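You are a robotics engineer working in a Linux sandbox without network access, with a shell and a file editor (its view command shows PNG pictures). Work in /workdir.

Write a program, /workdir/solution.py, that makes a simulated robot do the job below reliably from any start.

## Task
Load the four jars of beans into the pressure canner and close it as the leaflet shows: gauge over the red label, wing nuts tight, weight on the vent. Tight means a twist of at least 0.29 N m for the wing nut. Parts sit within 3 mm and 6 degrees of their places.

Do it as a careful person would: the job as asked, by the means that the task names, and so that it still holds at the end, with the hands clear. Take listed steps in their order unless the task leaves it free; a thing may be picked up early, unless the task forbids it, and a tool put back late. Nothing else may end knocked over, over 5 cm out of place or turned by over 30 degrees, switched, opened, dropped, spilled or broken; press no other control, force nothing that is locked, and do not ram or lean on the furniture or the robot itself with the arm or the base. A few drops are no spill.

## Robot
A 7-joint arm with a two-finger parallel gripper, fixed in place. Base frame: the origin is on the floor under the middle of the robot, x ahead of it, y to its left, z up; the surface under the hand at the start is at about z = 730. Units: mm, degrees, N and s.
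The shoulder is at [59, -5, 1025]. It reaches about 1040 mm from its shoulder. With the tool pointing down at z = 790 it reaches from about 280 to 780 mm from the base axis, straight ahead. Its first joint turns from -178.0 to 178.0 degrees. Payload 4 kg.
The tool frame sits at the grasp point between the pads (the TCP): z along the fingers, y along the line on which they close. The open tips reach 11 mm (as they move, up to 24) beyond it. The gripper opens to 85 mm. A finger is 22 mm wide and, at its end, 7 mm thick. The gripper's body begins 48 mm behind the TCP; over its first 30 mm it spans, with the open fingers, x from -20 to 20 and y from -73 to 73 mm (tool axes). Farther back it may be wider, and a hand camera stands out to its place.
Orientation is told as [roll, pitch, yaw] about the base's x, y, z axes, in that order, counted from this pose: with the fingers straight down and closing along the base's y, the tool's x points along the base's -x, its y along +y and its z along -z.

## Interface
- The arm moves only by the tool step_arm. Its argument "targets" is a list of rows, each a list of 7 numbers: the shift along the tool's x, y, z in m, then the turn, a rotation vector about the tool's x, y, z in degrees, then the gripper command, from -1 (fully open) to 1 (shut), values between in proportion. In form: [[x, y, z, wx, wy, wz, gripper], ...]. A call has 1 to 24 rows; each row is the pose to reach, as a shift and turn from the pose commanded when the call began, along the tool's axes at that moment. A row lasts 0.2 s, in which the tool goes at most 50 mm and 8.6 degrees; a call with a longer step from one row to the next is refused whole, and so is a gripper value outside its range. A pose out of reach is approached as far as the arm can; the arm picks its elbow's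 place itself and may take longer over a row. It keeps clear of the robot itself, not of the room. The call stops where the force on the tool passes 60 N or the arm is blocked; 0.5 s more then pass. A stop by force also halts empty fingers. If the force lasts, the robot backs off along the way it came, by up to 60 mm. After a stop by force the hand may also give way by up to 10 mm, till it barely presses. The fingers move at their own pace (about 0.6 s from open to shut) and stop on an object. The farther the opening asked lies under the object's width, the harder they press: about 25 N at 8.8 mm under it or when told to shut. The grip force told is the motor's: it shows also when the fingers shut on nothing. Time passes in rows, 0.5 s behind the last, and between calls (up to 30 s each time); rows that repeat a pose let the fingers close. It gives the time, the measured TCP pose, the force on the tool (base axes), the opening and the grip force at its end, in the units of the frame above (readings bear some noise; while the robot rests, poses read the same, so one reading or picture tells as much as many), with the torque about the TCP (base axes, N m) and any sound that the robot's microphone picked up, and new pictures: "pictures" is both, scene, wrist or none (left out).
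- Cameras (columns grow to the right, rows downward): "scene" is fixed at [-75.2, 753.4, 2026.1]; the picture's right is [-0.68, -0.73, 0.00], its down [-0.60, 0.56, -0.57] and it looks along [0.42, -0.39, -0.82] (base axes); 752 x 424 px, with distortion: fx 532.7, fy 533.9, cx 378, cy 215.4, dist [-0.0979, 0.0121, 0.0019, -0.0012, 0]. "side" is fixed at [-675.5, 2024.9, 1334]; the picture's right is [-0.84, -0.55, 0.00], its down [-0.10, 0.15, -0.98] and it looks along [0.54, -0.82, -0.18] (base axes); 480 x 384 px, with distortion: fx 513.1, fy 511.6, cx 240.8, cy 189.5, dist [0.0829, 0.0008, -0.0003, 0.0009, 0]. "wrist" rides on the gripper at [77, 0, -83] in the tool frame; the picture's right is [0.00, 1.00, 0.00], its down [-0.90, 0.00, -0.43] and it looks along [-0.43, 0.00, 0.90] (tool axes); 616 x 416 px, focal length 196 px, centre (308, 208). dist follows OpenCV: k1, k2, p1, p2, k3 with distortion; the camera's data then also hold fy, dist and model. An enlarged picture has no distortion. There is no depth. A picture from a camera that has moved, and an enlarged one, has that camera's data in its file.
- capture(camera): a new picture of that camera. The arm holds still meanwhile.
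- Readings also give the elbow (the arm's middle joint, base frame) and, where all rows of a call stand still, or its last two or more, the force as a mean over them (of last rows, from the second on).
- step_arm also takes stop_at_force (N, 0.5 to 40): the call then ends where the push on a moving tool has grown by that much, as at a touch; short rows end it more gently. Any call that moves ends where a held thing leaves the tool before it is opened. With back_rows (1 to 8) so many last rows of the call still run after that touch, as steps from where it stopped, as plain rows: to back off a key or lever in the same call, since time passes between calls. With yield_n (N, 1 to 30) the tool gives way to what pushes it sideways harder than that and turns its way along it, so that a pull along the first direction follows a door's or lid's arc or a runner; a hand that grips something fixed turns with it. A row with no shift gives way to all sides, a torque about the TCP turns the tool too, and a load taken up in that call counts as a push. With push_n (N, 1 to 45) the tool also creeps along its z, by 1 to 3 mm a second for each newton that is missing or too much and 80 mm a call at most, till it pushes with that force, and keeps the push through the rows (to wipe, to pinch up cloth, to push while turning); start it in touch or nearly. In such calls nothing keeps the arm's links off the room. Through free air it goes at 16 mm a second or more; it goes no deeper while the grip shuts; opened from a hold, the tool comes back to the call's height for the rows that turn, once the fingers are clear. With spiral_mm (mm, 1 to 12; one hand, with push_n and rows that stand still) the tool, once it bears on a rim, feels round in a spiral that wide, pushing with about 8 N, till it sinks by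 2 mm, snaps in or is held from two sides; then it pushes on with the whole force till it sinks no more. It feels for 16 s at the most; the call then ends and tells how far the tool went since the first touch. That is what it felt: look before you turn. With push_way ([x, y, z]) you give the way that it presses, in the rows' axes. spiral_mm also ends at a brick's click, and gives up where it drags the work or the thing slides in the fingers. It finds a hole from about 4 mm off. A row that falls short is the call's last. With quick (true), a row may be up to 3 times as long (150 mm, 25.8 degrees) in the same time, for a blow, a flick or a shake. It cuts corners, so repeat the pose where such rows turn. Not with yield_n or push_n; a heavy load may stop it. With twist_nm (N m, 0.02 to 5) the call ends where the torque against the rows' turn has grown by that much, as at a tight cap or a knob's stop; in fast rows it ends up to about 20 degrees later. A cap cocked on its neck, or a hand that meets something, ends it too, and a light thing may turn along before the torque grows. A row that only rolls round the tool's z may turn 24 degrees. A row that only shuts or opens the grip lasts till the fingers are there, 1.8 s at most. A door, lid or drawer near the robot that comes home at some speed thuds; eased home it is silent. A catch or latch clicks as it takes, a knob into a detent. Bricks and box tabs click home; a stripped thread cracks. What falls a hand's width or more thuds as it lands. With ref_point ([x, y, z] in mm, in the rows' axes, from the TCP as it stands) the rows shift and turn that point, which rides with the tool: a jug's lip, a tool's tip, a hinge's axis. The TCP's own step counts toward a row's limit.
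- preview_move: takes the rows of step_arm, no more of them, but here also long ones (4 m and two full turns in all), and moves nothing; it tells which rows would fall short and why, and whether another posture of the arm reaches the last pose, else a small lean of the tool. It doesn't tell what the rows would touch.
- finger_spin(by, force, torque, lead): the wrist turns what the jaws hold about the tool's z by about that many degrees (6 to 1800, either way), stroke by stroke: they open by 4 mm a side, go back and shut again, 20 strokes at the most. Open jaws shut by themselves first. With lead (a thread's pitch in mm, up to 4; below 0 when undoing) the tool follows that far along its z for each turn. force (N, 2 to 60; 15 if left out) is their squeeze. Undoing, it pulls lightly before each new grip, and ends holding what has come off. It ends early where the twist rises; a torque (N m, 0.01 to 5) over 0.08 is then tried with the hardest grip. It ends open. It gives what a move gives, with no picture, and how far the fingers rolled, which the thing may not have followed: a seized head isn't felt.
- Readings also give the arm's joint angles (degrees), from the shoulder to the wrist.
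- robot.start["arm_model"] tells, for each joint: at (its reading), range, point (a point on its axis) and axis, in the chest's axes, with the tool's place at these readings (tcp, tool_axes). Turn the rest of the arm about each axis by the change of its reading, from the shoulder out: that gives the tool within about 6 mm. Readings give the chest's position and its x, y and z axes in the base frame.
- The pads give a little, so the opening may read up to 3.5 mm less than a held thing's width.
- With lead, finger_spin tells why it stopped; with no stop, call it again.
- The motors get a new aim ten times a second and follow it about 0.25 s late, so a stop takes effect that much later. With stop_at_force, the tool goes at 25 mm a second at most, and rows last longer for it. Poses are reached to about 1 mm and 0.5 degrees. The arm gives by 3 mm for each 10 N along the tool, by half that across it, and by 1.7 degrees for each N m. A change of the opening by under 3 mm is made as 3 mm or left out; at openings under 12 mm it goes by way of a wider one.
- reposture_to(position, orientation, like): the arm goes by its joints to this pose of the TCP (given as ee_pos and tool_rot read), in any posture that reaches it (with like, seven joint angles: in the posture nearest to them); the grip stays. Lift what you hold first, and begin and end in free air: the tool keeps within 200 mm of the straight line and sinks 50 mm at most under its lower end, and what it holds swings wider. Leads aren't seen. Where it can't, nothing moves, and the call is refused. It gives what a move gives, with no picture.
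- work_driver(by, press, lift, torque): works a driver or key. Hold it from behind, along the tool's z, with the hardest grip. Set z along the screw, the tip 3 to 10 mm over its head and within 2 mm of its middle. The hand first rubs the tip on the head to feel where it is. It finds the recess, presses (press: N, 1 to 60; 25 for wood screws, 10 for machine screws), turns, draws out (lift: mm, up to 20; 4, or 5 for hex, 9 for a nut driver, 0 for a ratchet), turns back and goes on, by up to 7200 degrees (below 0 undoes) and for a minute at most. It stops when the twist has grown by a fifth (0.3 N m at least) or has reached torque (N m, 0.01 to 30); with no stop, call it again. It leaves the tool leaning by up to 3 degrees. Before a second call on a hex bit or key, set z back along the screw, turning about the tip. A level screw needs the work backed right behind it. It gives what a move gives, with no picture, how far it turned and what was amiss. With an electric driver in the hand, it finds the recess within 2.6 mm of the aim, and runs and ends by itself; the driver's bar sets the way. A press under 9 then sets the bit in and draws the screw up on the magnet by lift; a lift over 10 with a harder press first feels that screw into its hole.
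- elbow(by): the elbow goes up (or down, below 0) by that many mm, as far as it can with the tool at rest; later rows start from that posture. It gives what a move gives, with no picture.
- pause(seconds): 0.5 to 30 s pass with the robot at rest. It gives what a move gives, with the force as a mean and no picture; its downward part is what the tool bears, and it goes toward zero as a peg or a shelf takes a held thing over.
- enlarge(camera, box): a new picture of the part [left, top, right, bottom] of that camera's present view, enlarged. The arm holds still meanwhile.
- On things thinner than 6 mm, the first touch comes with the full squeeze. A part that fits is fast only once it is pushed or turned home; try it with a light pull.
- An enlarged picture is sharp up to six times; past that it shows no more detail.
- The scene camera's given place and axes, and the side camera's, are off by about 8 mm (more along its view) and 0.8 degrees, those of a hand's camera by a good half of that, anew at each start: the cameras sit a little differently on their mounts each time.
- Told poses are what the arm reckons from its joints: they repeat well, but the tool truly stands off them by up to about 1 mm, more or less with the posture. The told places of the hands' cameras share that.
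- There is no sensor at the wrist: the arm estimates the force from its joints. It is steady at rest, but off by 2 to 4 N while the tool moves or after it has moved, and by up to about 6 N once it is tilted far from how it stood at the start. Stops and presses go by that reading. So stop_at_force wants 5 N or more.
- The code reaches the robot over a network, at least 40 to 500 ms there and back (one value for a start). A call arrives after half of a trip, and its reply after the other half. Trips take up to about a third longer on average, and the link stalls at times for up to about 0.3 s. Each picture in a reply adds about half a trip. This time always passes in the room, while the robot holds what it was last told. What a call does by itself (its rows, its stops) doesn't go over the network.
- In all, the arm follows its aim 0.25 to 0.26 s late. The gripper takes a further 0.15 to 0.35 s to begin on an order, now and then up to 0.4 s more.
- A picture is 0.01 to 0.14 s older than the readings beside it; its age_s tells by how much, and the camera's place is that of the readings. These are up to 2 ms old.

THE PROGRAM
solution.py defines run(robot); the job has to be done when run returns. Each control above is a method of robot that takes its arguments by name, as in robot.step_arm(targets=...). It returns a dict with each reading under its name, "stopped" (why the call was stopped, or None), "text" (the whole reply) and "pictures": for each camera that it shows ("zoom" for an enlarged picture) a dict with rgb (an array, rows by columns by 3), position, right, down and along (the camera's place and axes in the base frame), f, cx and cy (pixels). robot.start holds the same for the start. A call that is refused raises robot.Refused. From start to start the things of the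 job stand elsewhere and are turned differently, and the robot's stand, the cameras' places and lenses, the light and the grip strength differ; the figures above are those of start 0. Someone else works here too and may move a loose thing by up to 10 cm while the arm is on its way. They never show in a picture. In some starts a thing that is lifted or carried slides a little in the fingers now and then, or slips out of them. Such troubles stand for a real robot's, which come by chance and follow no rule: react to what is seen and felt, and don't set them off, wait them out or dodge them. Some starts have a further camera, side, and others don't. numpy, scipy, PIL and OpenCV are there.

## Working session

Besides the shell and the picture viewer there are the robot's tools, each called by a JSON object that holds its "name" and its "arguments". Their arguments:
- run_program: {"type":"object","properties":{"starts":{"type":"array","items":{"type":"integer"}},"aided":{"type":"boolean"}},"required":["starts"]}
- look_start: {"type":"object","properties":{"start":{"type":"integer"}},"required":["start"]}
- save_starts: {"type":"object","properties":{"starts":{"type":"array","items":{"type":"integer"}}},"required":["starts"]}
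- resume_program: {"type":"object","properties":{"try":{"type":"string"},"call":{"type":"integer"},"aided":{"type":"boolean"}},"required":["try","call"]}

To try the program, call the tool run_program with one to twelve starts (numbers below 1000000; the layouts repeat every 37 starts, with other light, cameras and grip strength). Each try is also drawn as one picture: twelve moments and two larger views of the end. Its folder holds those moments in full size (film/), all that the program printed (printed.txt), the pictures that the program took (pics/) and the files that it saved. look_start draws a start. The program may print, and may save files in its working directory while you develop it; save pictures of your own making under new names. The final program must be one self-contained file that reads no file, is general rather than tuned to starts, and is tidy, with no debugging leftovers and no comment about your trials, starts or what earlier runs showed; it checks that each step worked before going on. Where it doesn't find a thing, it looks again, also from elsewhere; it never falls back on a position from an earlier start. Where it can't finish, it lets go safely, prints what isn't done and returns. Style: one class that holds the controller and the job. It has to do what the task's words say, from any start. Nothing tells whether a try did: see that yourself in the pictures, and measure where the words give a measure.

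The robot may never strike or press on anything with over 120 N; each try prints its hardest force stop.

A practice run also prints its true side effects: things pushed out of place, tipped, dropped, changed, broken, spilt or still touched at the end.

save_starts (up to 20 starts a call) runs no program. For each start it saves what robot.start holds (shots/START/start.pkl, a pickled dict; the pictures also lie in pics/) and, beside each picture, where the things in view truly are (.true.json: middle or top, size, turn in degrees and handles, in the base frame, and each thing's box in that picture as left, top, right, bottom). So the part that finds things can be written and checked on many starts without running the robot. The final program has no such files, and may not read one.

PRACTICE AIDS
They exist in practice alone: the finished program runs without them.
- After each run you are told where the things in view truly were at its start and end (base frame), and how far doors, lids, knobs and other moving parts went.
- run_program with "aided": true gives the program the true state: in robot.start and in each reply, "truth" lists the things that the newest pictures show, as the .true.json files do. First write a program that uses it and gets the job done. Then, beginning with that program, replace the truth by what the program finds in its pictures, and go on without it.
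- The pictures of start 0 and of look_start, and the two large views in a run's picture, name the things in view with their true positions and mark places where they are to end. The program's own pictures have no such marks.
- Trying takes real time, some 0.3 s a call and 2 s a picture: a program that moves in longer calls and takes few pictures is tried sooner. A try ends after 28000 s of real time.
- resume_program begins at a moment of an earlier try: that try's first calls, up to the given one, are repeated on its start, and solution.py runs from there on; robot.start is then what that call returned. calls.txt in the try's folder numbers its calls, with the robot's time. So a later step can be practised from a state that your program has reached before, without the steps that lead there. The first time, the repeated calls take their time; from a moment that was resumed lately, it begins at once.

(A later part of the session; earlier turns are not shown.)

```bash
cd /workdir; sed -n 240,520p src/e_job.py
```

```text
                    return
        raise RuntimeError("the canner is no longer to be seen")

    # --------------------------------------------------------------- taking

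    def room(self, points, mine=None, from_above=True):
        """How near these points come to other things."""
        room = np.inf
        for thing in self.things:
            shape = MODELS[thing.kind]
            near = points[np.hypot(*(points - thing.frame[:3, 3])[:, :2].T) < max(shape.extent, shape.top + 20)]
            if thing is not mine and len(near):
                near = apply(np.linalg.inv(thing.frame), near)
                room = min(room, clearance(shape.solids, near, from_above and upright(thing.frame)).min())
        return room

    def strain(self, hand, opening, rise, mine):
        """How ill a hand pose suits the arm and the things around, also on the way up from it."""
        reach, bend, twist = self.posture(np.array([hand, raised(hand, rise)]))
        side = wrap(split(hand)[1] - self.azimuth(hand))
        blocks = hand_blocks(opening)
        return (3 * max(0, reach[0] - 720) + .3 * max(0, reach[1] - 715) + .3 * max(0, 290 - reach[0])
                + .5 * max(0, 18 - bend.min()) + 3 * max(0, bend[0] - MAX_BEND)
                + 3 * max(0, max(abs(side), *abs(twist)) - 140)
                + max(0, abs(wrap(twist - side)).max() - 35) + abs(side) / 60
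                + squeeze(apply(hand, np.vstack(blocks[2:]))[:, 2].min() - self.table)
                + squeeze(self.room(apply(hand, np.vstack(blocks)), mine))
                + squeeze(self.room(stations(apply(hand, HAND_LENGTH * UP), self.shoulder, 25), mine) - ARM_RADIUS))

    def taking(self, thing, grasp, width):
        """How ill a grasp suits the taking of a thing: by its strain, a blocked view, and having missed before."""
        hand, top = thing.frame @ grasp, apply(thing.frame, MODELS[thing.kind].top * UP)
        sight = stations(apply(hand, CAMERA_PLACE), top, 4)
        return (self.strain(hand, width + GAPE, 20, thing) + squeeze(self.room(sight, thing, from_above=False) - 8)
                + 8 * sum(alike(grasp, other, 30, 25) for other in thing.missed))

    def ready(self, kind):
        """The loose things of a kind to choose from: one that is in the canner, else all that stand upright."""
        standing = [thing for thing in self.loose(kind) if upright(thing.frame)]
        return [thing for thing in standing if apart(thing.frame, self.canner().frame) < 100] or standing

    def plan(self, kind, seat=None):
        """The loose thing of a kind that is easiest to take and to seat, the grasp and its width."""
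        shape = MODELS[kind]
        rolls = sorted(range(-30, 31, 3), key=abs) if kind == "lid" else (0,)
        least, best = np.inf, None

        @functools.cache
        def seating(yaw, pitch, width):
            return 0 if seat is None else self.best_seat(seat, kind, self.grasp_at(shape, yaw, pitch), width)[0]

        for pitch, roll, hold, thing in itertools.product(
                sorted(range(-48, 49, 4), key=abs), rolls, shape.holds, self.ready(kind)):
            cost = (pitch / 8) ** 2 + abs(roll) * 1.5 + hold.cost
            if cost < least:
                cost += seating(hold.yaw % shape.seat_turns, pitch, hold.width)
            if cost < least:
                grasp = self.grasp_at(shape, hold.yaw, pitch, roll)
                cost += self.taking(thing, grasp, hold.width)
                points = apply(grasp, np.vstack(hand_blocks(hold.width + GAPE)))
                cost += squeeze(np.min(clearance(shape.fittings, points)) + 6)
                cost += .05 * max(0, self.moment(thing.frame @ grasp, shape.mass) - MAX_MOMENT)
            if cost < least:
                least, best = cost, (thing, grasp, hold.width)
        print("plan", kind, round(least, 1), round(split(best[1])[1]), split(best[1])[2], best[0].frame[:3, 3], self.reading["joint angles"]) #dev
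        return best

    def best_seat(self, seat, kind, grasp, width):
        """Of the turns at which a thing fits its seat, the cost of the easiest and that turned seat."""
        seats = [seat @ pose(yaw=turn) for turn in range(0, 360, MODELS[kind].seat_turns)]
        costs = [self.strain(self.canner().frame @ turned @ grasp, width + 8, 40, self.held) for turned in seats]
        return min(costs), seats[np.argmin(costs)]

    @staticmethod
    def grasp_at(shape, yaw, pitch, roll=0):
        return pose(shape.grip[0] * UP, yaw) @ pose(lean=(roll, pitch, 0)) @ pose(shape.grip[1] * UP)

    @staticmethod
    def drawn_back(hand, height):
        """The hand pose higher up, in the plane between the pads."""
        return pose(height * (UP - hand[2, 1] * hand[:3, 1])) @ hand

    def measure(self, kind, frame, spread=3.):
        """The pose of a thing that is within a few mm of this one, or None if no picture shows it."""
        view = self.close_up(kind, frame)
        found = self.settle(kind, view, frame, spread)
        print("  measure", kind, round(self.support(kind, view, found), 2), *gap(frame, found), self.versus(kind, found)) #dev
        return found if self.support(kind, view, found) > (SURE if upright(frame) else SURE_LYING) else None

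    def grip(self, thing, grasp, width):
        """Shut the fingers on a thing, unless it or its neighbours have moved; tell whether it is held."""
        self.set_opening(width + GAPE)
        height = max(55., self.table + 160 - (thing.frame @ grasp)[2, 3])
        self.travel(self.drawn_back(thing.frame @ grasp, height))
        before = [other.frame for other in self.things]
        self.scan(220.)
        frame = self.confirm(thing.kind, thing.frame)
        if frame is None:
            print("LOST", thing.kind) #dev
            self.forget(thing)
            return False
        thing.frame = frame
        if len(before) != len(self.things) or not all(
                alike(old, other.frame, 8, 15) for old, other in zip(before, self.things)):
            return False
        self.go(self.drawn_back(frame @ grasp, height))
        frame = self.measure(thing.kind, frame) if self.descend(frame @ grasp) else None
        if frame is not None:
            if abs(self.set_opening(0) - width) < 4:
                thing.frame = thing.home = frame
                self.hold(thing)
                return True
            print("width", self.reading["width"]) #dev
            self.set_opening(width + GAPE)
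        thing.missed.append(grasp)
        print("MISSED", thing.kind, gap(thing.frame @ grasp, self.hand)[0]) #dev
        self.go(self.drawn_back(self.hand, height), 15)
        return False

    def hold(self, thing):
        """Note how a thing sits between the fingers that have just shut on it, and how it looks there."""
        view = self.close_up(thing.kind, thing.frame)
        frame = self.settle(thing.kind, view, thing.frame, 3., rise=2. * MODELS[thing.kind].wide)
        print("  hold", thing.kind, round(self.support(thing.kind, view, frame), 2), *gap(thing.frame, frame), self.versus(thing.kind, frame)) #dev
        if self.support(thing.kind, view, frame) > SURE_LYING:
            thing.frame = frame
        thing.edges = self.trace(thing.kind, view, thing.frame)
        thing.width, thing.tipped = self.reading["width"], not upright(thing.frame)
        self.held = thing
        self.grasp = thing.first_grasp = np.linalg.inv(thing.frame) @ self.hand

    def let_go(self):
        """Open the fingers and take the hand up from the thing."""
        thing, self.held = self.held, None
        self.set_opening(thing.width + (7 if thing.kind == "jar" else 12))
        self.go(self.drawn_back(self.hand, 60), 12)

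    def way_in(self, thing):
        """The best shift over the table that brings a thing nearer to the robot and past the others."""
        shape = MODELS[thing.kind]
        least, best = np.inf, None
        for turn in range(0, 150, 10):
            step = 10 * toward(self.azimuth(thing.frame) + 110 + turn)
            worst = 0
            for count in range(25):
                frame = pose(count * step) @ thing.frame
                worst = max(worst, count and squeeze(self.room(apply(frame, shape.edges[:, :3]), thing)))
                cost = worst + max(0, self.radius(frame) - shape.farthest + 40) + .5 * count
                if cost < least:
                    least, best = cost, count * step
        return best

    def draw_near(self, kind):
        """Slide a thing that stands too far out for the arm to lift toward the robot; tell whether it tried."""
        far = [thing for thing in self.loose(kind) if self.radius(thing.frame) > MODELS[kind].farthest]
        if not far or np.linalg.norm(self.way_in(far[0])) < 15:
            return False
        if self.grip(*self.plan(kind)):
            print("DRAW", self.way_in(self.held), self.radius(self.held.frame)) #dev
            self.move(pose(self.way_in(self.held)) @ self.hand, 10, stop_at_force=20)
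            print("DRAWN", self.radius(self.held.frame), self.reading["ft_force"], self.reading["stopped"]) #dev
            self.let_go()
        return True

    def free_sites(self, thing):
        """Level frames on the table where the hand has most room to lean toward their x, with their costs."""
        known = [other.home[:2, 3] for other in self.things]
        places = {tuple(np.round((first + second) / 60) * 30) for first, second in itertools.product(known, known)}
        sites = []
        for place, yaw in itertools.product(places, range(0, 360, 20)):
            site = pose([*place, self.table], yaw)
            if apart(site, self.canner().frame) < 150:
                continue
            hands = [site @ pose(30 * UP, flip, (0, 45, 0)) for flip in (0, 180)]
            cost = min(self.strain(hand, 70, 60, thing) for hand in hands) + apart(site, thing.frame) / 100
            sites.append((cost + squeeze(self.room(apply(site, level_grid(45, 15)), thing)), site))
        return sorted(sites, key=lambda pair: pair[0])[:40]

    def plan_turn(self, thing):
        """The grasp for a fallen thing, its width, and the pose at which to put it down.

        That is upright, the hand leaning one way as it takes the thing and the other way as it puts it
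        down. Where the arm cannot lean so far, the thing is first laid on its side where it can.
        """
        shape = MODELS[thing.kind]
        heading, tilt = bearing(thing.frame[:3, 2]), np.linalg.norm(split(thing.frame)[2])
        middle = apply(thing.frame, shape.top / 2 * UP)
        bed, bedded = middle[2] - shape.fallen.height, np.linalg.inv(pose(middle, heading)) @ thing.frame
        sites = self.free_sites(thing)
        standing = [(cost / 4, site @ pose(shape.top / 2 * UP, 180.) @ pose(lean=(0, -tilt, 0)) @ bedded)
                    for cost, site in sites]
        lying = [(cost + 50, site @ pose(shape.fallen.height * UP, lean=(0, 90 - tilt, 0)) @ bedded)
                 for cost, site in sites]
        least, best = np.inf, None
        for hold, pitch in itertools.product(shape.fallen.holds, range(-45, 46, 5)):
            point, slant = apply(thing.frame, hold.along * UP), np.radians(abs(pitch))
            depth = min(14, (point[2] - bed - 1.5 - 11 * np.sin(slant)) / np.cos(slant))
            hand = (pose(point, heading + hold.yaw) @ pose(lean=(0, pitch, 0))
                    @ pose((finger_tip(hold.width) - depth) * UP))
            grasp = np.linalg.inv(thing.frame) @ hand
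            if abs(grasp[2, 1]) > .1 and tilt > 100:
                continue
            taking = (self.taking(thing, grasp, hold.width) + (pitch / 15) ** 2 + squeeze(
                clearance(shape.solids, apply(grasp, np.vstack(hand_blocks(hold.width)[6:]))).min() + 6))
            for cost, goal in lying + (standing if grasp[2, 2] > .4 else []):
                cost += taking + (np.linalg.norm(split(goal @ grasp)[2]) / 15) ** 2
                if cost < least:
                    cost += self.strain(goal @ grasp, hold.width + 12, 60, thing)
                if cost < least:
                    least, best = cost, (grasp, hold.width, goal)
        print("TURN", thing.kind, round(least, 1), best[1], upright(best[2]), *split(thing.frame @ best[0]), *split(best[2] @ best[0])) #dev
        return best

    def stand_up(self, thing):
        grasp, width, goal = self.plan_turn(thing)
        if self.grip(thing, grasp, width):
            thing.missed.append(grasp)
            self.go(raised(self.hand, 40), 6)
            self.put_down(goal)
            thing.missed = []

    def fetch(self, kind, seat):
        """Take up a loose thing of this kind, in a grasp that suits the seat."""
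        shape = MODELS[kind]
        aimed = not shape.wide
        for attempt in range(14):
            self.keep_posture()
            if self.missing(kind):
                self.search(kind, seat)
            if not self.ready(kind):
                self.stand_up(self.loose(kind)[0])
            elif attempt > 5 or not self.draw_near(kind):
                thing, grasp, width = self.plan(kind, seat)
                if not aimed:
                    self.aim(kind, self.best_seat(seat, kind, grasp, width)[1], grasp)
                    aimed = True
                if self.grip(thing, grasp, width):
                    self.square_up()
                    self.go(raised(self.hand, 40), 6)
                    return
        raise RuntimeError("the " + kind + " could not be taken")

    def square_up(self):
        """Allow for the pads bringing the held thing upright between them."""
        frame = np.linalg.inv(self.grasp)
        middle = apply(frame, MODELS[self.held.kind].grip[0] * UP)
        roll = np.degrees(np.arctan2(frame[1, 2], frame[2, 2]))
        self.grasp = np.linalg.inv(pose(middle, lean=(roll, 0, 0)) @ pose(-middle) @ frame)

    def watch_held(self):
        """Measure anew how the held thing sits in the hand, where it may slide, swing and turn; tell if it could."""
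        thing, shape = self.held, MODELS[self.held.kind]
        view = self.close_up(thing.kind, thing.frame)
        before, taken = (view.hand @ np.linalg.inv(grasp) for grasp in (self.grasp, thing.first_grasp))
        pads, play = view.hand @ pose(-shape.grip[1] * UP), 1 if shape.post else 3
        edges = self.visible(thing.kind, view, before, thing.edges)

        def fitted(start):
            frame = self.fit(thing.kind, [view], start, (play, play / 3, play, 1.5, 4, 4 * bool(shape.turns)), pads,
                             spread=1 + play, edges=edges)
            return self.likeness(view, edges, frame), frame

        unmoved = self.likeness(view, edges, before)
        likeness, after = fitted(before)
        n = 0 #dev
        for swing, turn, drop in itertools.product((0, -8, 8, -16, 16, -24, 24), (0, -8, 8), range(11)):
            if max(unmoved, likeness) < .55 and (shape.turns or not turn):
                n += 1 #dev
                start = pads @ pose(yaw=turn, lean=(0, swing, 0)) @ np.linalg.inv(pads) @ taken
                other = fitted(raised(start, -play * drop))
                if other[0] > likeness:
                    likeness, after = best_first([other, fitted(other[1])])[0]
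        print("held", thing.kind, round(max(unmoved, likeness), 2), "was", round(unmoved, 2), n, *gap(pads, after @ np.linalg.inv(before) @ pads), self.versus(thing.kind, after if likeness > max(unmoved + .1, SURE_HELD) else before)) #dev
        if likeness > max(unmoved + .1, SURE_HELD):
            thing.frame, self.grasp = after, np.linalg.inv(after) @ view.hand
        return max(unmoved, likeness) > SURE_HELD

    def put_down(self, place):
        """Set the held thing down at this pose and let go of it."""
        thing = self.held
        for _ in range(2):
```

```bash
cd /workdir; cat src/b_models.py src/b2_things.py
```

```text
def solid(bottom, top, radius=0., out=0., at=0., length=0., width=0., wall=np.inf):
    """An upright prism, out from the axis at the bearing at: a box with round corners, or a tube."""
    return SimpleNamespace(frame=pose(out * toward(at), at), bottom=bottom, top=top, radius=radius,
                           half=np.array([length, width]) / 2, wall=wall)


def clearance(solids, points, from_above=False):
    """How far points lie outside of all these solids; from above, what they overhang counts as inside."""
    least = np.inf
    for part in solids:
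        local = (points - part.frame[:3, 3]) @ part.frame[:3, :3]
        beside = np.abs(local[..., :2]) - part.half
        beside = (np.linalg.norm(np.maximum(beside, 0), axis=-1)
                  + np.minimum(beside.max(-1), 0) - part.radius)
        sides = [beside, -beside - part.wall, local[..., 2] - part.top, part.bottom - local[..., 2]]
        least = np.minimum(least, np.max(sides[:3] if from_above else sides, axis=0))
    return least


def squeeze(room):
    """The cost of passing something with only so much room."""
    return .25 * max(0, 12 - room) ** 2 + 20 * max(0, 2 - room)


def edge_rows(places, first, second, soft=False):
    """Edge points. Each row holds a place, the normals of the two faces that meet there, and
    whether the edge is soft, which is to say that it shows only as part of the outline."""
    places, first, second = np.broadcast_arrays(places, first, second)
    return np.hstack([places, first, second, np.full((len(places), 1), soft)])


def put(frame, edges):
    """Edge points carried into a frame."""
    turn = frame[:3, :3].T
    return np.hstack([apply(frame, edges[:, :3]), edges[:, 3:6] @ turn, edges[:, 6:9] @ turn, edges[:, 9:]])


def circle(radius, height, count):
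    return radius * toward((np.arange(count) + .5) * 360 / count) + height * UP


def ring(radius, height, count, middle=(0, 0, 0)):
    """Edge points of a level circle."""
    return edge_rows(middle + circle(radius, height, count), circle(1, 0, count), UP)


def level_grid(span, cell):
    steps = np.arange(-(span // cell), span // cell + 1) * cell
    return np.array([(x, y, 0) for x in steps for y in steps])


def thinned(points, count):
    return points[::len(points) // count + 1]


def stations(start, end, spacing):
    """Points spread along a line."""
    count = max(1, int(np.linalg.norm(np.subtract(end, start)) / spacing))
    return np.linspace(start, end, 2 * count + 1)[1::2]


def outline(part, height, spacing):
    """Edge points around a box."""
    corners = np.array([(1, -1, 0), (1, 1, 0), (-1, 1, 0), (-1, -1, 0)]) * [*part.half, 0] + height * UP
    return put(part.frame, np.vstack([
        edge_rows(stations(corners[side], corners[(side + 1) % 4], spacing), toward(90. * side), UP)
        for side in range(4)]))


def contour(profile):
    """The corners of a line of (x, z) pairs that runs anticlockwise, and the normals of its stretches."""
    corners = np.insert(np.array(profile, float), 1, 0, axis=1)
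    normals = np.cross(np.diff(corners, axis=0), [0, 1, 0])
    return corners, -normals / np.linalg.norm(normals, axis=1)[:, None]


def lathe(profile, spacing, count=36):
    """Soft edge points of a round body with this profile of (radius, height) pairs, from the bottom up."""
    corners, normals = contour(profile)
    left, right = (apply(pose(yaw=side * 180 / count), normals) for side in (1, -1))
    edges = [edge_rows(corners[1:-1], normals[:-1], normals[1:], True)]
    edges += [edge_rows(stations(start, end, spacing), *faces, True)
              for start, end, *faces in zip(corners, corners[1:], left, right)
              if np.linalg.norm(end - start) > spacing]
    return np.vstack([put(pose(yaw=yaw), np.vstack(edges)) for yaw in np.arange(count) * 360 / count])


def slab(profile, thickness, spacing):
    """Soft edge points of an upright plate with this profile of (x, z) pairs."""
    corners, normals = contour(profile)
    half = np.array([0, thickness / 2, 0])
    edges = [edge_rows(stations(corner - .8 * half, corner + .8 * half, spacing / 2), *faces, True)
             for corner, *faces in zip(corners[1:], normals, normals[1:])]
    edges += [edge_rows(stations(start, end, spacing) + side, normal, side, True)
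              for start, end, normal in zip(corners, corners[1:], normals) for side in (half, -half)]
    return np.vstack(edges)


@functools.lru_cache
def hand_blocks(opening):
    """Point lattices that fill the parts of the hand. The first seven show in its own camera."""
    half = opening / 2
    tip = -finger_tip(opening)
    knuckle = max(half + 31, 64)
    finger = [((-11, 11, half, half + 7.5, tip), (-11, 11, half, half + 13, tip + 36)),
              ((-12, 12, half, half + 10, tip + 33), (-14, 14, half, half + 31, tip + 48)),
              ((-14, 14, half, half + 31, tip + 48), (-20, 20, 5, knuckle, 62))]
    blocks = [np.multiply(block, [1, 1, side, side, 1]) for block in finger for side in (1, -1)]
    blocks += [((-25, 25, -35, 35, 50), (-30, 38, -45, 45, 85)),
               ((-20, 20, -64, 64, 62), (-20, 20, -66, 66, 96)),
               ((-34, 34, -34, 34, 100), (-36, 36, -36, 36, 230)),
               ((-45, 45, -45, 45, 250), (-55, 55, -55, 55, 360)),
               ((-53, -33, -18, 18, 84), (-53, -33, -18, 18, 122)),
               ((62, 96, -15, 15, 81), (40, 96, -15, 15, 120)),
               ((30, 73, -46, 46, 139), (30, 73, -46, 46, 166))]
    lattices = []
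    for low, high in blocks:
        lattices.append(np.array([(x, y, z) for back, front, left, right, z in np.linspace(low, high, 4)
                                  for x in np.linspace(back, front, 3) for y in np.linspace(left, right, 4)]))
    return lattices


def finger_tip(opening):
    """How far the finger tips reach beyond the TCP."""
    return np.sqrt(57.15 ** 2 - (opening / 2 - 4.9) ** 2) - 32


def edge_tensor(shades):
    """Per pixel: the colour gradient at twice its angle (two parts) and its energy."""
    across, down = (cv2.Sobel(shades, cv2.CV_32F, dx, 1 - dx, scale=1 / 8) for dx in (1, 0))
    return np.dstack([(across ** 2 - down ** 2).sum(2), (2 * across * down).sum(2),
                      (across ** 2 + down ** 2).sum(2)])


def tint(rgb):
    """The log ratios red/green and green/blue."""
    return -np.diff(np.log(rgb + 5.))


def among(values, low, high):
    return ((values > low) & (values < high)).all(-1)


def sample(image, pixels, way=cv2.INTER_LINEAR):
    """An image's values at a table of pixel places."""
    return cv2.remap(image, pixels.astype(np.float32), None, way, borderMode=cv2.BORDER_REPLICATE)


STUDS = (0., 120., 240.)
STUD_CIRCLE = 133.
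VENT, DOME = 62.3, 29.


def holds(width, step, first=0, cost=0.):
    return [SimpleNamespace(yaw=yaw % 360, width=width, cost=cost) for yaw in range(first, first + 360, step)]


def fallen(height, rests, tinted, sure, *grips):
    """How a thing lies when it has fallen over.

    height: that of its middle. rests: the pairs of tilt and turn about its axis at which it comes to rest.
    tinted: from where along its axis it has its tint. sure: the likeness from which a sighting counts.
    grips: for each way of taking it, the hand's yaw from the axis, the place along that, and the width.
    """
    return SimpleNamespace(height=height, rests=rests, tinted=tinted, sure=sure, holds=[
        SimpleNamespace(yaw=yaw + flip, along=along, width=width) for yaw, along, width in grips for flip in (0, 180)])


def model(solids, edges, **facts):
    """A kind of thing.

    solids, edges: its shape. circles: (radius, height) of the round edges by which it is spotted,
    in steps of cell mm. turns: the turn after which it looks the same, 0 if it is round.
    middle, extent: the height and radius of the space that a close picture of it shows.
    face, tint: points on top, and the range of the log ratios red/green and green/blue there.
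    count: how many there are. seat_turns: the step between the turns at which it fits its seat.
    grip: the height at which the pads bear, and how far the TCP is behind that place.
    holds: the ways that the hand may face, each with the width between the pads and a cost.
    fittings: solids of its own that the hand has to keep clear of.
    mass: in kg. farthest: the level distance from the shoulder up to which the arm lifts it well.
    guide: how far over its seat it meets what guides it there. post: what it is put onto.
    fallen: how it lies when it has fallen over.
    play: whether its seat leaves it room to stand off. fixed: whether it is a detail of the canner.
    """
    edges = np.vstack(edges)
    bare = (edges[:, 9] > 0) | (clearance(solids, edges[:, :3] + .8 * (edges[:, 3:6] + edges[:, 6:9])) > 0)
    facts = {"tint": ((-.15, -.15), (.15, .15)), "count": 1, "seat_turns": 15, "fittings": [], "mass": .1,
             "farthest": np.inf, "post": None, "fallen": None, "play": False, "fixed": False, **facts}
    return SimpleNamespace(solids=solids, edges=edges[bare], top=max(part.top for part in solids),
                           wide=facts["extent"] > 100, **facts)


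def pot_model():
    """The first stud lies along x, the red label opposite it."""
    lugs = [solid(130, 143.6, out=129, at=at, length=34.5, width=26.2) for at in STUDS]
    studs = [solid(143, 167, 4, STUD_CIRCLE, at) for at in STUDS]
    handles = [solid(94, 106, out=124, at=at, length=28, width=56) for at in (90, 270)]
    edges = [ring(112, 144, 100), ring(104, 144, 100)]
    edges += [outline(lug, lug.top, 3) for lug in lugs] + [outline(handle, handle.top, 4) for handle in handles]
    return model([solid(0, 144, 112, wall=8), *lugs, *studs, *handles], edges, circles=[(112, 144), (104, 144)],
                 cell=3., turns=360, middle=140, extent=175, face=circle(108, 144, 40))


def lid_model():
    """The vent lies along x, the gauge opposite it."""
    bar = solid(52, 64.3, length=18, width=96)
    bosses = [solid(6, 14.3, 13.7, STUD_CIRCLE, at) for at in STUDS]
    necks = [solid(6, 14, out=120, at=at, length=24, width=23) for at in STUDS]
    fittings = [solid(14, 26, 70), solid(20, 54.6, 5, VENT), solid(33, 77, out=68, at=180, length=24, width=44)]
    edges = [ring(111.5, 14, 90), ring(100, 14.4, 48), outline(bar, bar.top, 4)]
    edges += [ring(*size, 20, boss.frame[:3, 3]) for boss in bosses for size in ((13.85, 14.2), (4.7, 15))]
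    return model([solid(0, 14, 111.5), bar, *bosses, *necks, *fittings], edges, circles=[(111.5, 14), (100, 14.4)],
                 cell=3., turns=360, middle=20, extent=175, face=circle(106, 14, 40), holds=holds(19.6, 180, 90),
                 grip=(58, 5), fittings=fittings, mass=.9, farthest=738, seat_turns=360, guide=23)


def rack_model():
    """One of its four rings lies along x."""
    dots = [apply(pose(yaw=45.), [13.83 * x, 13.83 * y, 0]) for x in range(-6, 7) for y in range(-6, 7)]
    edges = [ring(100.2, 7, 120)] + [ring(2.8, 7, 4, dot) for dot in dots if 20 < np.hypot(*dot[:2]) < 88]
    return model([solid(0, 7, 100), solid(0, 100, 4), solid(100, 122, 11)], edges, circles=[(100, 7)],
                 cell=3., turns=90, middle=20, extent=130, face=circle(95, 7, 40),
                 holds=holds(21.6, 15), grip=(111, 7), mass=.25, farthest=835, seat_turns=90, guide=138, play=True)


def jar_model():
    edges = [lathe([(0, 0), (25.6, 0), (29.2, 3.6), (29.2, 80)], 5), ring(29.2, 77.4, 48), ring(27.2, 89.3, 48),
             ring(27.2, 103.5, 48), ring(21.4, 103.3, 24)]
    return model([solid(2, 82, 28.8), solid(82, 103.2, 26.9)], edges,
                 circles=[(27.3, 103.5)], cell=1.5, turns=0, middle=95, extent=55, face=circle(14, 103, 20),
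                 tint=((0, .42), (.32, .9)), count=4, holds=holds(57.2, 15), grip=(88, 8), mass=.4, guide=31, play=True,
                 fallen=fallen(28.6, [(90, 90)], 91, .2, (0, 64, 57.2)))


def nut_model():
    """Its wings lie along x."""
    wings = [solid(bottom, top, out=out, at=at, length=length, width=6) for at in (0, 180)
             for bottom, top, out, length in ((6, 18.5, 15, 8), (10, 21, 20.5, 5))]
    wing = slab([(11.7, 4.9), (19, 4.9), (23.6, 10.3), (23.7, 23.2), (7.5, 17.2)], 7.45, 2)
    hub = lathe([(0, 0), (11.8, 0), (11.8, 17.4), (0, 17.4)], 3)
    return model([solid(0, 17.3, 11.4), *wings], [hub, ring(4.25, 18, 20), wing, put(pose(yaw=180.), wing)],
                 circles=[(11.7, 17), (4.25, 18)], cell=1.2, turns=180, middle=15, extent=45, face=circle(8, 18, 20),
                 count=3, grip=(9.5, 17.5), guide=6, post="stud",
                 fallen=fallen(12., [(90, 70), (90, 110), (143.5, 90)], None, .42, (0, 16, 47.), (90, 9, 18.5)),
                 holds=holds(24., 180) + holds(24., 180, 20, 2.) + holds(24., 180, -20, 2.) + holds(47.5, 180, 90, 8.))


def weight_model():
    body = lathe([(0, 0), (16, 0), (16, 25), (15.45, 26.4), (14.1, 27), (10.9, 27), (10.9, 37.4), (10.15, 39.15),
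                  (8.4, 39.9), (0, 39.9)], 3)
    return model([solid(0, 25, 15.5), solid(25, 38, 10.5)], [body, ring(10.9, 27.2, 24), ring(15.85, 25.4, 24)],
                 circles=[(16, 24), (11, 38)], cell=1.2, turns=0, middle=25, extent=45, face=circle(6, 40, 20),
                 tint=((.25, -.2), (1.6, .25)), holds=holds(31.2, 15), grip=(15, 16), guide=19.6, post="vent",
                 fallen=fallen(15.8, [(90, 90)], 29, .25, (0, 17, 31.2), (90, 20, 40.)))


def ear_model():
    """An ear of the lid, with the stud that stands through it. Heights count from the lid's underside."""
    return model([solid(7, 14, 13.5, wall=8.2), solid(0, 28, 4)], [ring(13.85, 14.2, 40), ring(4.7, 15, 20)],
                 circles=[(13.85, 14.2), (4.7, 15)], cell=.8, turns=0, middle=20, extent=24, fixed=True)


def stud_model():
    return model([solid(0, 27.5, 3.6)], [ring(3, 29, 20), lathe([(3.95, 16), (3.95, 28), (3, 29)], 1.5)],
                 middle=22, extent=20, fixed=True)


def vent_model():
    flats = [put(pose(yaw=yaw), edge_rows(stations((7, -3.5, 32), (7, 3.5, 32), 1.7), toward(0.), UP))
             for yaw in np.arange(30., 360, 60)]
    return model([solid(0, 52.5, 3.6)], [ring(2.5, 54.6, 16), ring(4, 53, 24), lathe([(4, 33), (4, 53)], 2), *flats],
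                 middle=45, extent=20, fixed=True)


MODELS = dict(pot=pot_model(), lid=lid_model(), rack=rack_model(), jar=jar_model(), nut=nut_model(),
              weight=weight_model(), ear=ear_model(), stud=stud_model(), vent=vent_model())
PARTS = ("lid", "rack", "jar", "nut", "weight")
LABEL = np.array([112.5 * toward(at) + height * UP for at in np.arange(166., 195, 4) for height in (55, 70, 85)])
FAINT_EDGE = 1e-3
SURE, SURE_LYING, SURE_HELD = .5, .3, .35
GAPE = 18.
FORK_OPENING, FORK_LAG, FORK_END = 29., 38., -112.
BOSS_TOP, PITCH = 15., 1.25
SEARCH = ((0, 0), (-.8, 0), (.8, 0), (0, .8), (0, -.8), (0, 0), (-1.5, 0), (1.5, 0), (-1, 1), (-1, -1),
          (0, 0), (1, 1), (1, -1))
ON_TABLE = (30., 30., 0., 0., 0., 10.)
```

```bash
cd /workdir; cat src/c_arm.py
```

```text
class Canner:
    """The arm's controller, its sight and the job."""

    def __init__(self, robot):
        self.robot = robot
        self.reading = {}
        self.things = []
        self.held, self.grasp = None, EYE
        self.last_lost = None
        self.offsets = []
        self.note(robot.start)
        self.opening = self.reading["width"]
        chest = np.array(self.reading["chest position"])
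        self.shoulder = chest + np.array([*robot.start["arm_model"]["point"][0][:2], 0.])
        self.mount = np.linalg.inv(self.hand) @ self.told_camera(robot.start["pictures"]["wrist"])
        self.mount[:3, 3] = CAMERA_PLACE
        self.mount_error = EYE
        self.table = TABLE_HEIGHT
        self.white = self.wood = np.zeros(2)

    # ------------------------------------------------------------------ arm

    def note(self, reply):
        """Keep the readings of a reply; tell whether the call ran to its end."""
        self.reading.update(reply)
        self.hand = pose(self.reading["ee_pos"] + np.median(self.offsets[-9:] or [np.zeros(3)], 0), 180.)
        self.hand[:3, :3] = Rotation.from_euler(
            "xyz", self.reading["tool_rot"], degrees=True).as_matrix() @ self.hand[:3, :3]
        if self.held:
            self.held.frame = self.hand @ np.linalg.inv(self.grasp)
        return not reply["stopped"]

    def azimuth(self, frame):
        return bearing(frame[..., :3, 3] - self.shoulder)

    def radius(self, frame):
        return apart(frame, pose(self.shoulder))

    def posture(self, hand):
        """Reach, wrist bend and wrist twist of the arm at these hand poses, with the elbow up."""
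        wrist = hand[..., :3, 3] + HAND_LENGTH * hand[..., :3, 2] - self.shoulder
        reach = np.linalg.norm(wrist, axis=-1)
        fold = (FOREARM ** 2 + reach ** 2 - UPPER_ARM ** 2) / (2 * FOREARM * reach)
        slope = (np.arcsin(wrist[..., 2] / reach) - np.arccos(np.clip(fold, -1, 1)))[..., None]
        forearm = toward(bearing(wrist)) * np.cos(slope) + UP * np.sin(slope)
        forearm = np.einsum("...i,...ij->...j", forearm, hand[..., :3, :3])
        return reach, np.degrees(np.arccos(np.clip(-forearm[..., 2], -1, 1))), -bearing(forearm)

    def moment(self, hand, mass):
        """What the shoulder bears, in kg mm, with this mass in the hand."""
        return 3.14 * self.radius(hand @ pose(HAND_LENGTH * UP)) + (1.21 + mass) * self.radius(hand)

    def within_reach(self, hand, point):
        """This hand pose, leant toward the robot about a point as far as the arm needs it."""
        axis = toward(bearing(point - self.shoulder) - 90)
        for angle in np.arange(0, 60, .5):
            leant = pose(point, lean=angle * axis) @ pose(-point) @ hand
            reach, bend, _ = self.posture(leant)
            if reach <= MAX_REACH and bend <= MAX_BEND:
                break
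        return leant

    def follow(self, path, **guard):
        """Run through these hand poses; tell whether nothing stopped the arm."""
        grip = float(np.clip(1 - 2 * self.opening / 85, -1, 1))
        for first in range(0, len(path), 22):
            rows = []
            for hand in path[first:first + 22]:
                shift, turn = gap(self.hand, hand)
                rows.append([*map(float, np.r_[shift / 1000, turn] * [1, -1, -1, 1, -1, -1]), grip])
            if not self.note(self.robot.step_arm(targets=rows, pictures="none", **guard)):
                return False
            if not alike(self.hand, hand, 25, 12):
                raise RuntimeError("the arm fell short of a pose")
        return True

    def pivot(self):
        """The frame that is kept on course, as the hand sees it: its own, or that of a held thing."""
        if not self.held:
            return EYE
        return pose(-MODELS[self.held.kind].top * UP) if self.held.tipped else np.linalg.inv(self.grasp)

    def move(self, goal, stride=45., **guard):
        """Glide to a hand pose; tell whether nothing stopped the arm."""
        ends, pivot = [self.hand, goal], self.pivot()
        (start, yaw, lean), (end, end_yaw, end_lean) = (split(hand @ pivot) for hand in ends)
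        sides = [self.azimuth(hand) + wrap(split(hand)[1] - self.azimuth(hand)) for hand in ends]
        turn = sides[1] - sides[0] + wrap(end_yaw - yaw - sides[1] + sides[0])
        first, last = (np.array([np.hypot(*p[:2]), bearing(p), p[2]])
                       for p in (start - self.shoulder, end - self.shoulder))
        count = 1
        while True:
            path = []
            for part in np.arange(1, count + 1) / count:
                part -= .1 * np.sin(2 * np.pi * part)
                radius, azimuth, height = first + part * (last - first)
                point = self.shoulder + radius * toward(azimuth) + height * UP
                frame = pose(point, yaw + part * turn, lean + part * (end_lean - lean))
                path.append(self.within_reach(frame @ np.linalg.inv(pivot), point))
            steps = np.linalg.norm([gap(*pair) for pair in zip([self.hand] + path, path)], axis=2)
            haste = max((steps / [stride, 7.5]).max(), abs(turn) / 7.5 / count)
            if haste <= 1 or count > 100:
                return self.follow(path, **guard)
            count = int(count * haste) + 1

    def go(self, goal, stride=45.):
        """Glide to a hand pose through free air. Something that comes off the fingers halts the arm once."""
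        for _ in range(3):
            arrived = self.move(goal, stride)
            self.check_hold()
            if arrived:
                return
            if "held thing" not in self.reading["stopped"]:
                break
        raise RuntimeError("the arm was stopped on its way")

    def descend(self, goal, force=7., stride=8.):
        """Go down to a hand pose, stopping at a touch; a stop counts once it comes twice in one place."""
        for _ in range(4):
            height = self.hand[2, 3]
            arrived = self.move(goal, stride, stop_at_force=force)
            self.check_hold()
            if arrived or height - self.hand[2, 3] < 1:
                break
        return arrived

    def holding(self):
        return bool(self.held) and self.reading["width"] > self.held.width - 8

    def check_hold(self):
        if self.held and not self.holding():
            raise RuntimeError("the " + self.held.kind + " slipped out of the fingers")

    def headroom(self):
        """The height at which the pivot passes over everything on the table."""
        tops = [thing.frame[2, 3] + MODELS[thing.kind].top for thing in self.things if thing is not self.held]
        return max([self.table + MODELS["pot"].top, *tops]) + 45

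    def travel(self, goal):
        """Go to a hand pose by a way that passes over everything on the table."""
        ends, pivot = [self.hand, goal], self.pivot()
        way = []
        if apart(self.hand @ pivot, goal @ pivot) > 15 or np.linalg.norm(gap(*ends)[1]) > 12:
            tops = [raised(hand, max(0., self.headroom() - (hand @ pivot)[2, 3])) for hand in ends]
            inner = []
            for hand in tops:
                radius = self.radius(hand @ pivot)
                shift = (np.clip(radius, 400, 520) - radius) * toward(self.azimuth(hand @ pivot))
                inner.append(pose(shift) @ hand)
            swing = np.linalg.norm(gap(*tops)[1]) > 40
            way = [tops[0], *(inner if swing else []), tops[1]]
        stride = 20. if self.held and MODELS[self.held.kind].mass > .5 else 45.
        for hand in way:
            if not any(alike(hand, other, 8, 3) for other in (self.hand, goal)):
                self.go(hand, stride)
        self.go(goal, stride)

    def set_opening(self, width):
        """Drive the fingers to this opening and give the opening that they reach."""
        self.opening = width
        grip = float(np.clip(1 - 2 * width / 85, -1, 1))
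        self.note(self.robot.step_arm(targets=[[0, 0, 0, 0, 0, 0, grip]] * 2, pictures="none"))
        return self.reading["width"]

    def straighten(self, hand):
        """Go to a hand pose in free air, with the elbow brought straight up."""
        reach, bend, twist = self.posture(hand)
        like = [float(angle) for angle in (self.azimuth(hand), 15, 0, 85, 0, bend, twist)]
        turn = Rotation.from_matrix((hand @ pose(yaw=180.))[:3, :3]).as_euler("xyz", degrees=True)
        try:
            self.note(self.robot.reposture_to(
                position=hand[:3, 3].tolist(), orientation=turn.tolist(), like=like))
        except self.robot.Refused:
            self.travel(hand)

    def rise(self):
        """Take the hand up, well clear of everything on the table, as far as the arm gets."""
        height = self.headroom() + 60 - self.hand[2, 3]
        if height > 5:
            with contextlib.suppress(RuntimeError):
                self.go(raised(self.hand, height), 20)

    def keep_posture(self):
        """With an empty hand: bring the elbow up again if it has swung aside, or the wrist has flipped."""
        angles = self.reading["joint angles"]
        if abs(angles[2]) > 35 or angles[5] < 10:
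            print("posture", angles) #dev
            self.rise()
            self.straighten(self.outlook(self.hand[:3, 3]))

    # --------------------------------------------------------------- camera

    @staticmethod
    def told_camera(picture):
        camera = pose(picture["position"])
        axes = np.array([picture[axis] for axis in ("right", "down", "along")]).T
        camera[:3, :3] = Rotation.from_matrix(axes).as_matrix()
        return camera

    def snap(self, point=None, radius=None):
        """A picture of the hand camera: all that it sees, or enlarged around a point.

        The camera's told place stands a little off the arm's readings; these are made to agree with it.
        """
        if point is None:
            picture = self.robot.capture(camera="wrist")["pictures"]["wrist"]
        else:
            whole = self.robot.start["pictures"]["wrist"]
            size = np.array(whole["rgb"].shape[1::-1])
            seen = apply(np.linalg.inv(self.hand @ self.mount @ self.mount_error), point)
            depth = max(seen[2], 1.)
            half = size / 2 * np.clip(2 * whole["f"] * radius / depth / size[1], 1 / 6, .98)
            middle = np.clip([whole["cx"], whole["cy"]] + whole["f"] * seen[:2] / depth, half, size - half)
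            box = [int(round(edge)) for edge in (*(middle - half), *(middle + half))]
            picture = self.robot.enlarge(camera="wrist", box=box)["pictures"]["zoom"]
        view = self.make_view(picture, self.reading["width"])
        self.offsets.append(view.hand[:3, 3] - self.reading["ee_pos"])
        self.hand = view.hand
        return view

    def make_view(self, picture, opening):
        camera = self.told_camera(picture)
        shades = cv2.GaussianBlur(np.log(picture["rgb"].astype(np.float32) + 25), (0, 0), .8)
        view = SimpleNamespace(rgb=picture["rgb"], shades=shades, tensor=edge_tensor(shades), camera=camera,
                               focal=picture["f"], centre=np.array([picture["cx"], picture["cy"]]) - .5,
                               hand=camera @ np.linalg.inv(self.mount), clear=np.zeros(shades.shape[:2], np.uint8))
        view.clear[3:-3, 3:-3] = 1
        for block in hand_blocks(opening)[:7]:
            corners = self.project(view, apply(view.hand, block)).astype(np.int32)
            cv2.fillConvexPoly(view.clear, cv2.convexHull(corners), 0)
        return view

    def viewpoint(self, point, distance, side, slant, lift=0.):
        """The hand pose that shows a point from this distance, lift degrees over the picture's middle.

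        The camera stands at the bearing side from the point, counted from straight away from the
        robot, and its line of sight to the point slants from the vertical.
        """
        sight = apply(self.mount, distance * np.array([0, -np.sin(np.radians(lift)), np.cos(np.radians(lift))]))
        own_slant = np.degrees(np.arctan2(*(self.mount[[0, 2], 3] - sight[[0, 2]])))
        hand = (pose(point, bearing(point - self.shoulder) + side)
                @ pose(lean=(0, slant - own_slant, 0)) @ pose(-sight))
        return self.within_reach(hand, point)

    def outlook(self, place):
        """The hand pose that looks straight down on a place, or as near to it as suits the arm."""
        point = np.clip(self.radius(pose(place)), 380, 680) * toward(self.azimuth(pose(place)))
        return self.viewpoint(point + [*self.shoulder[:2], self.table], 470, 0, 0, 5)

    def look_down(self, place):
        self.keep_posture()
        self.travel(self.outlook(place))
```

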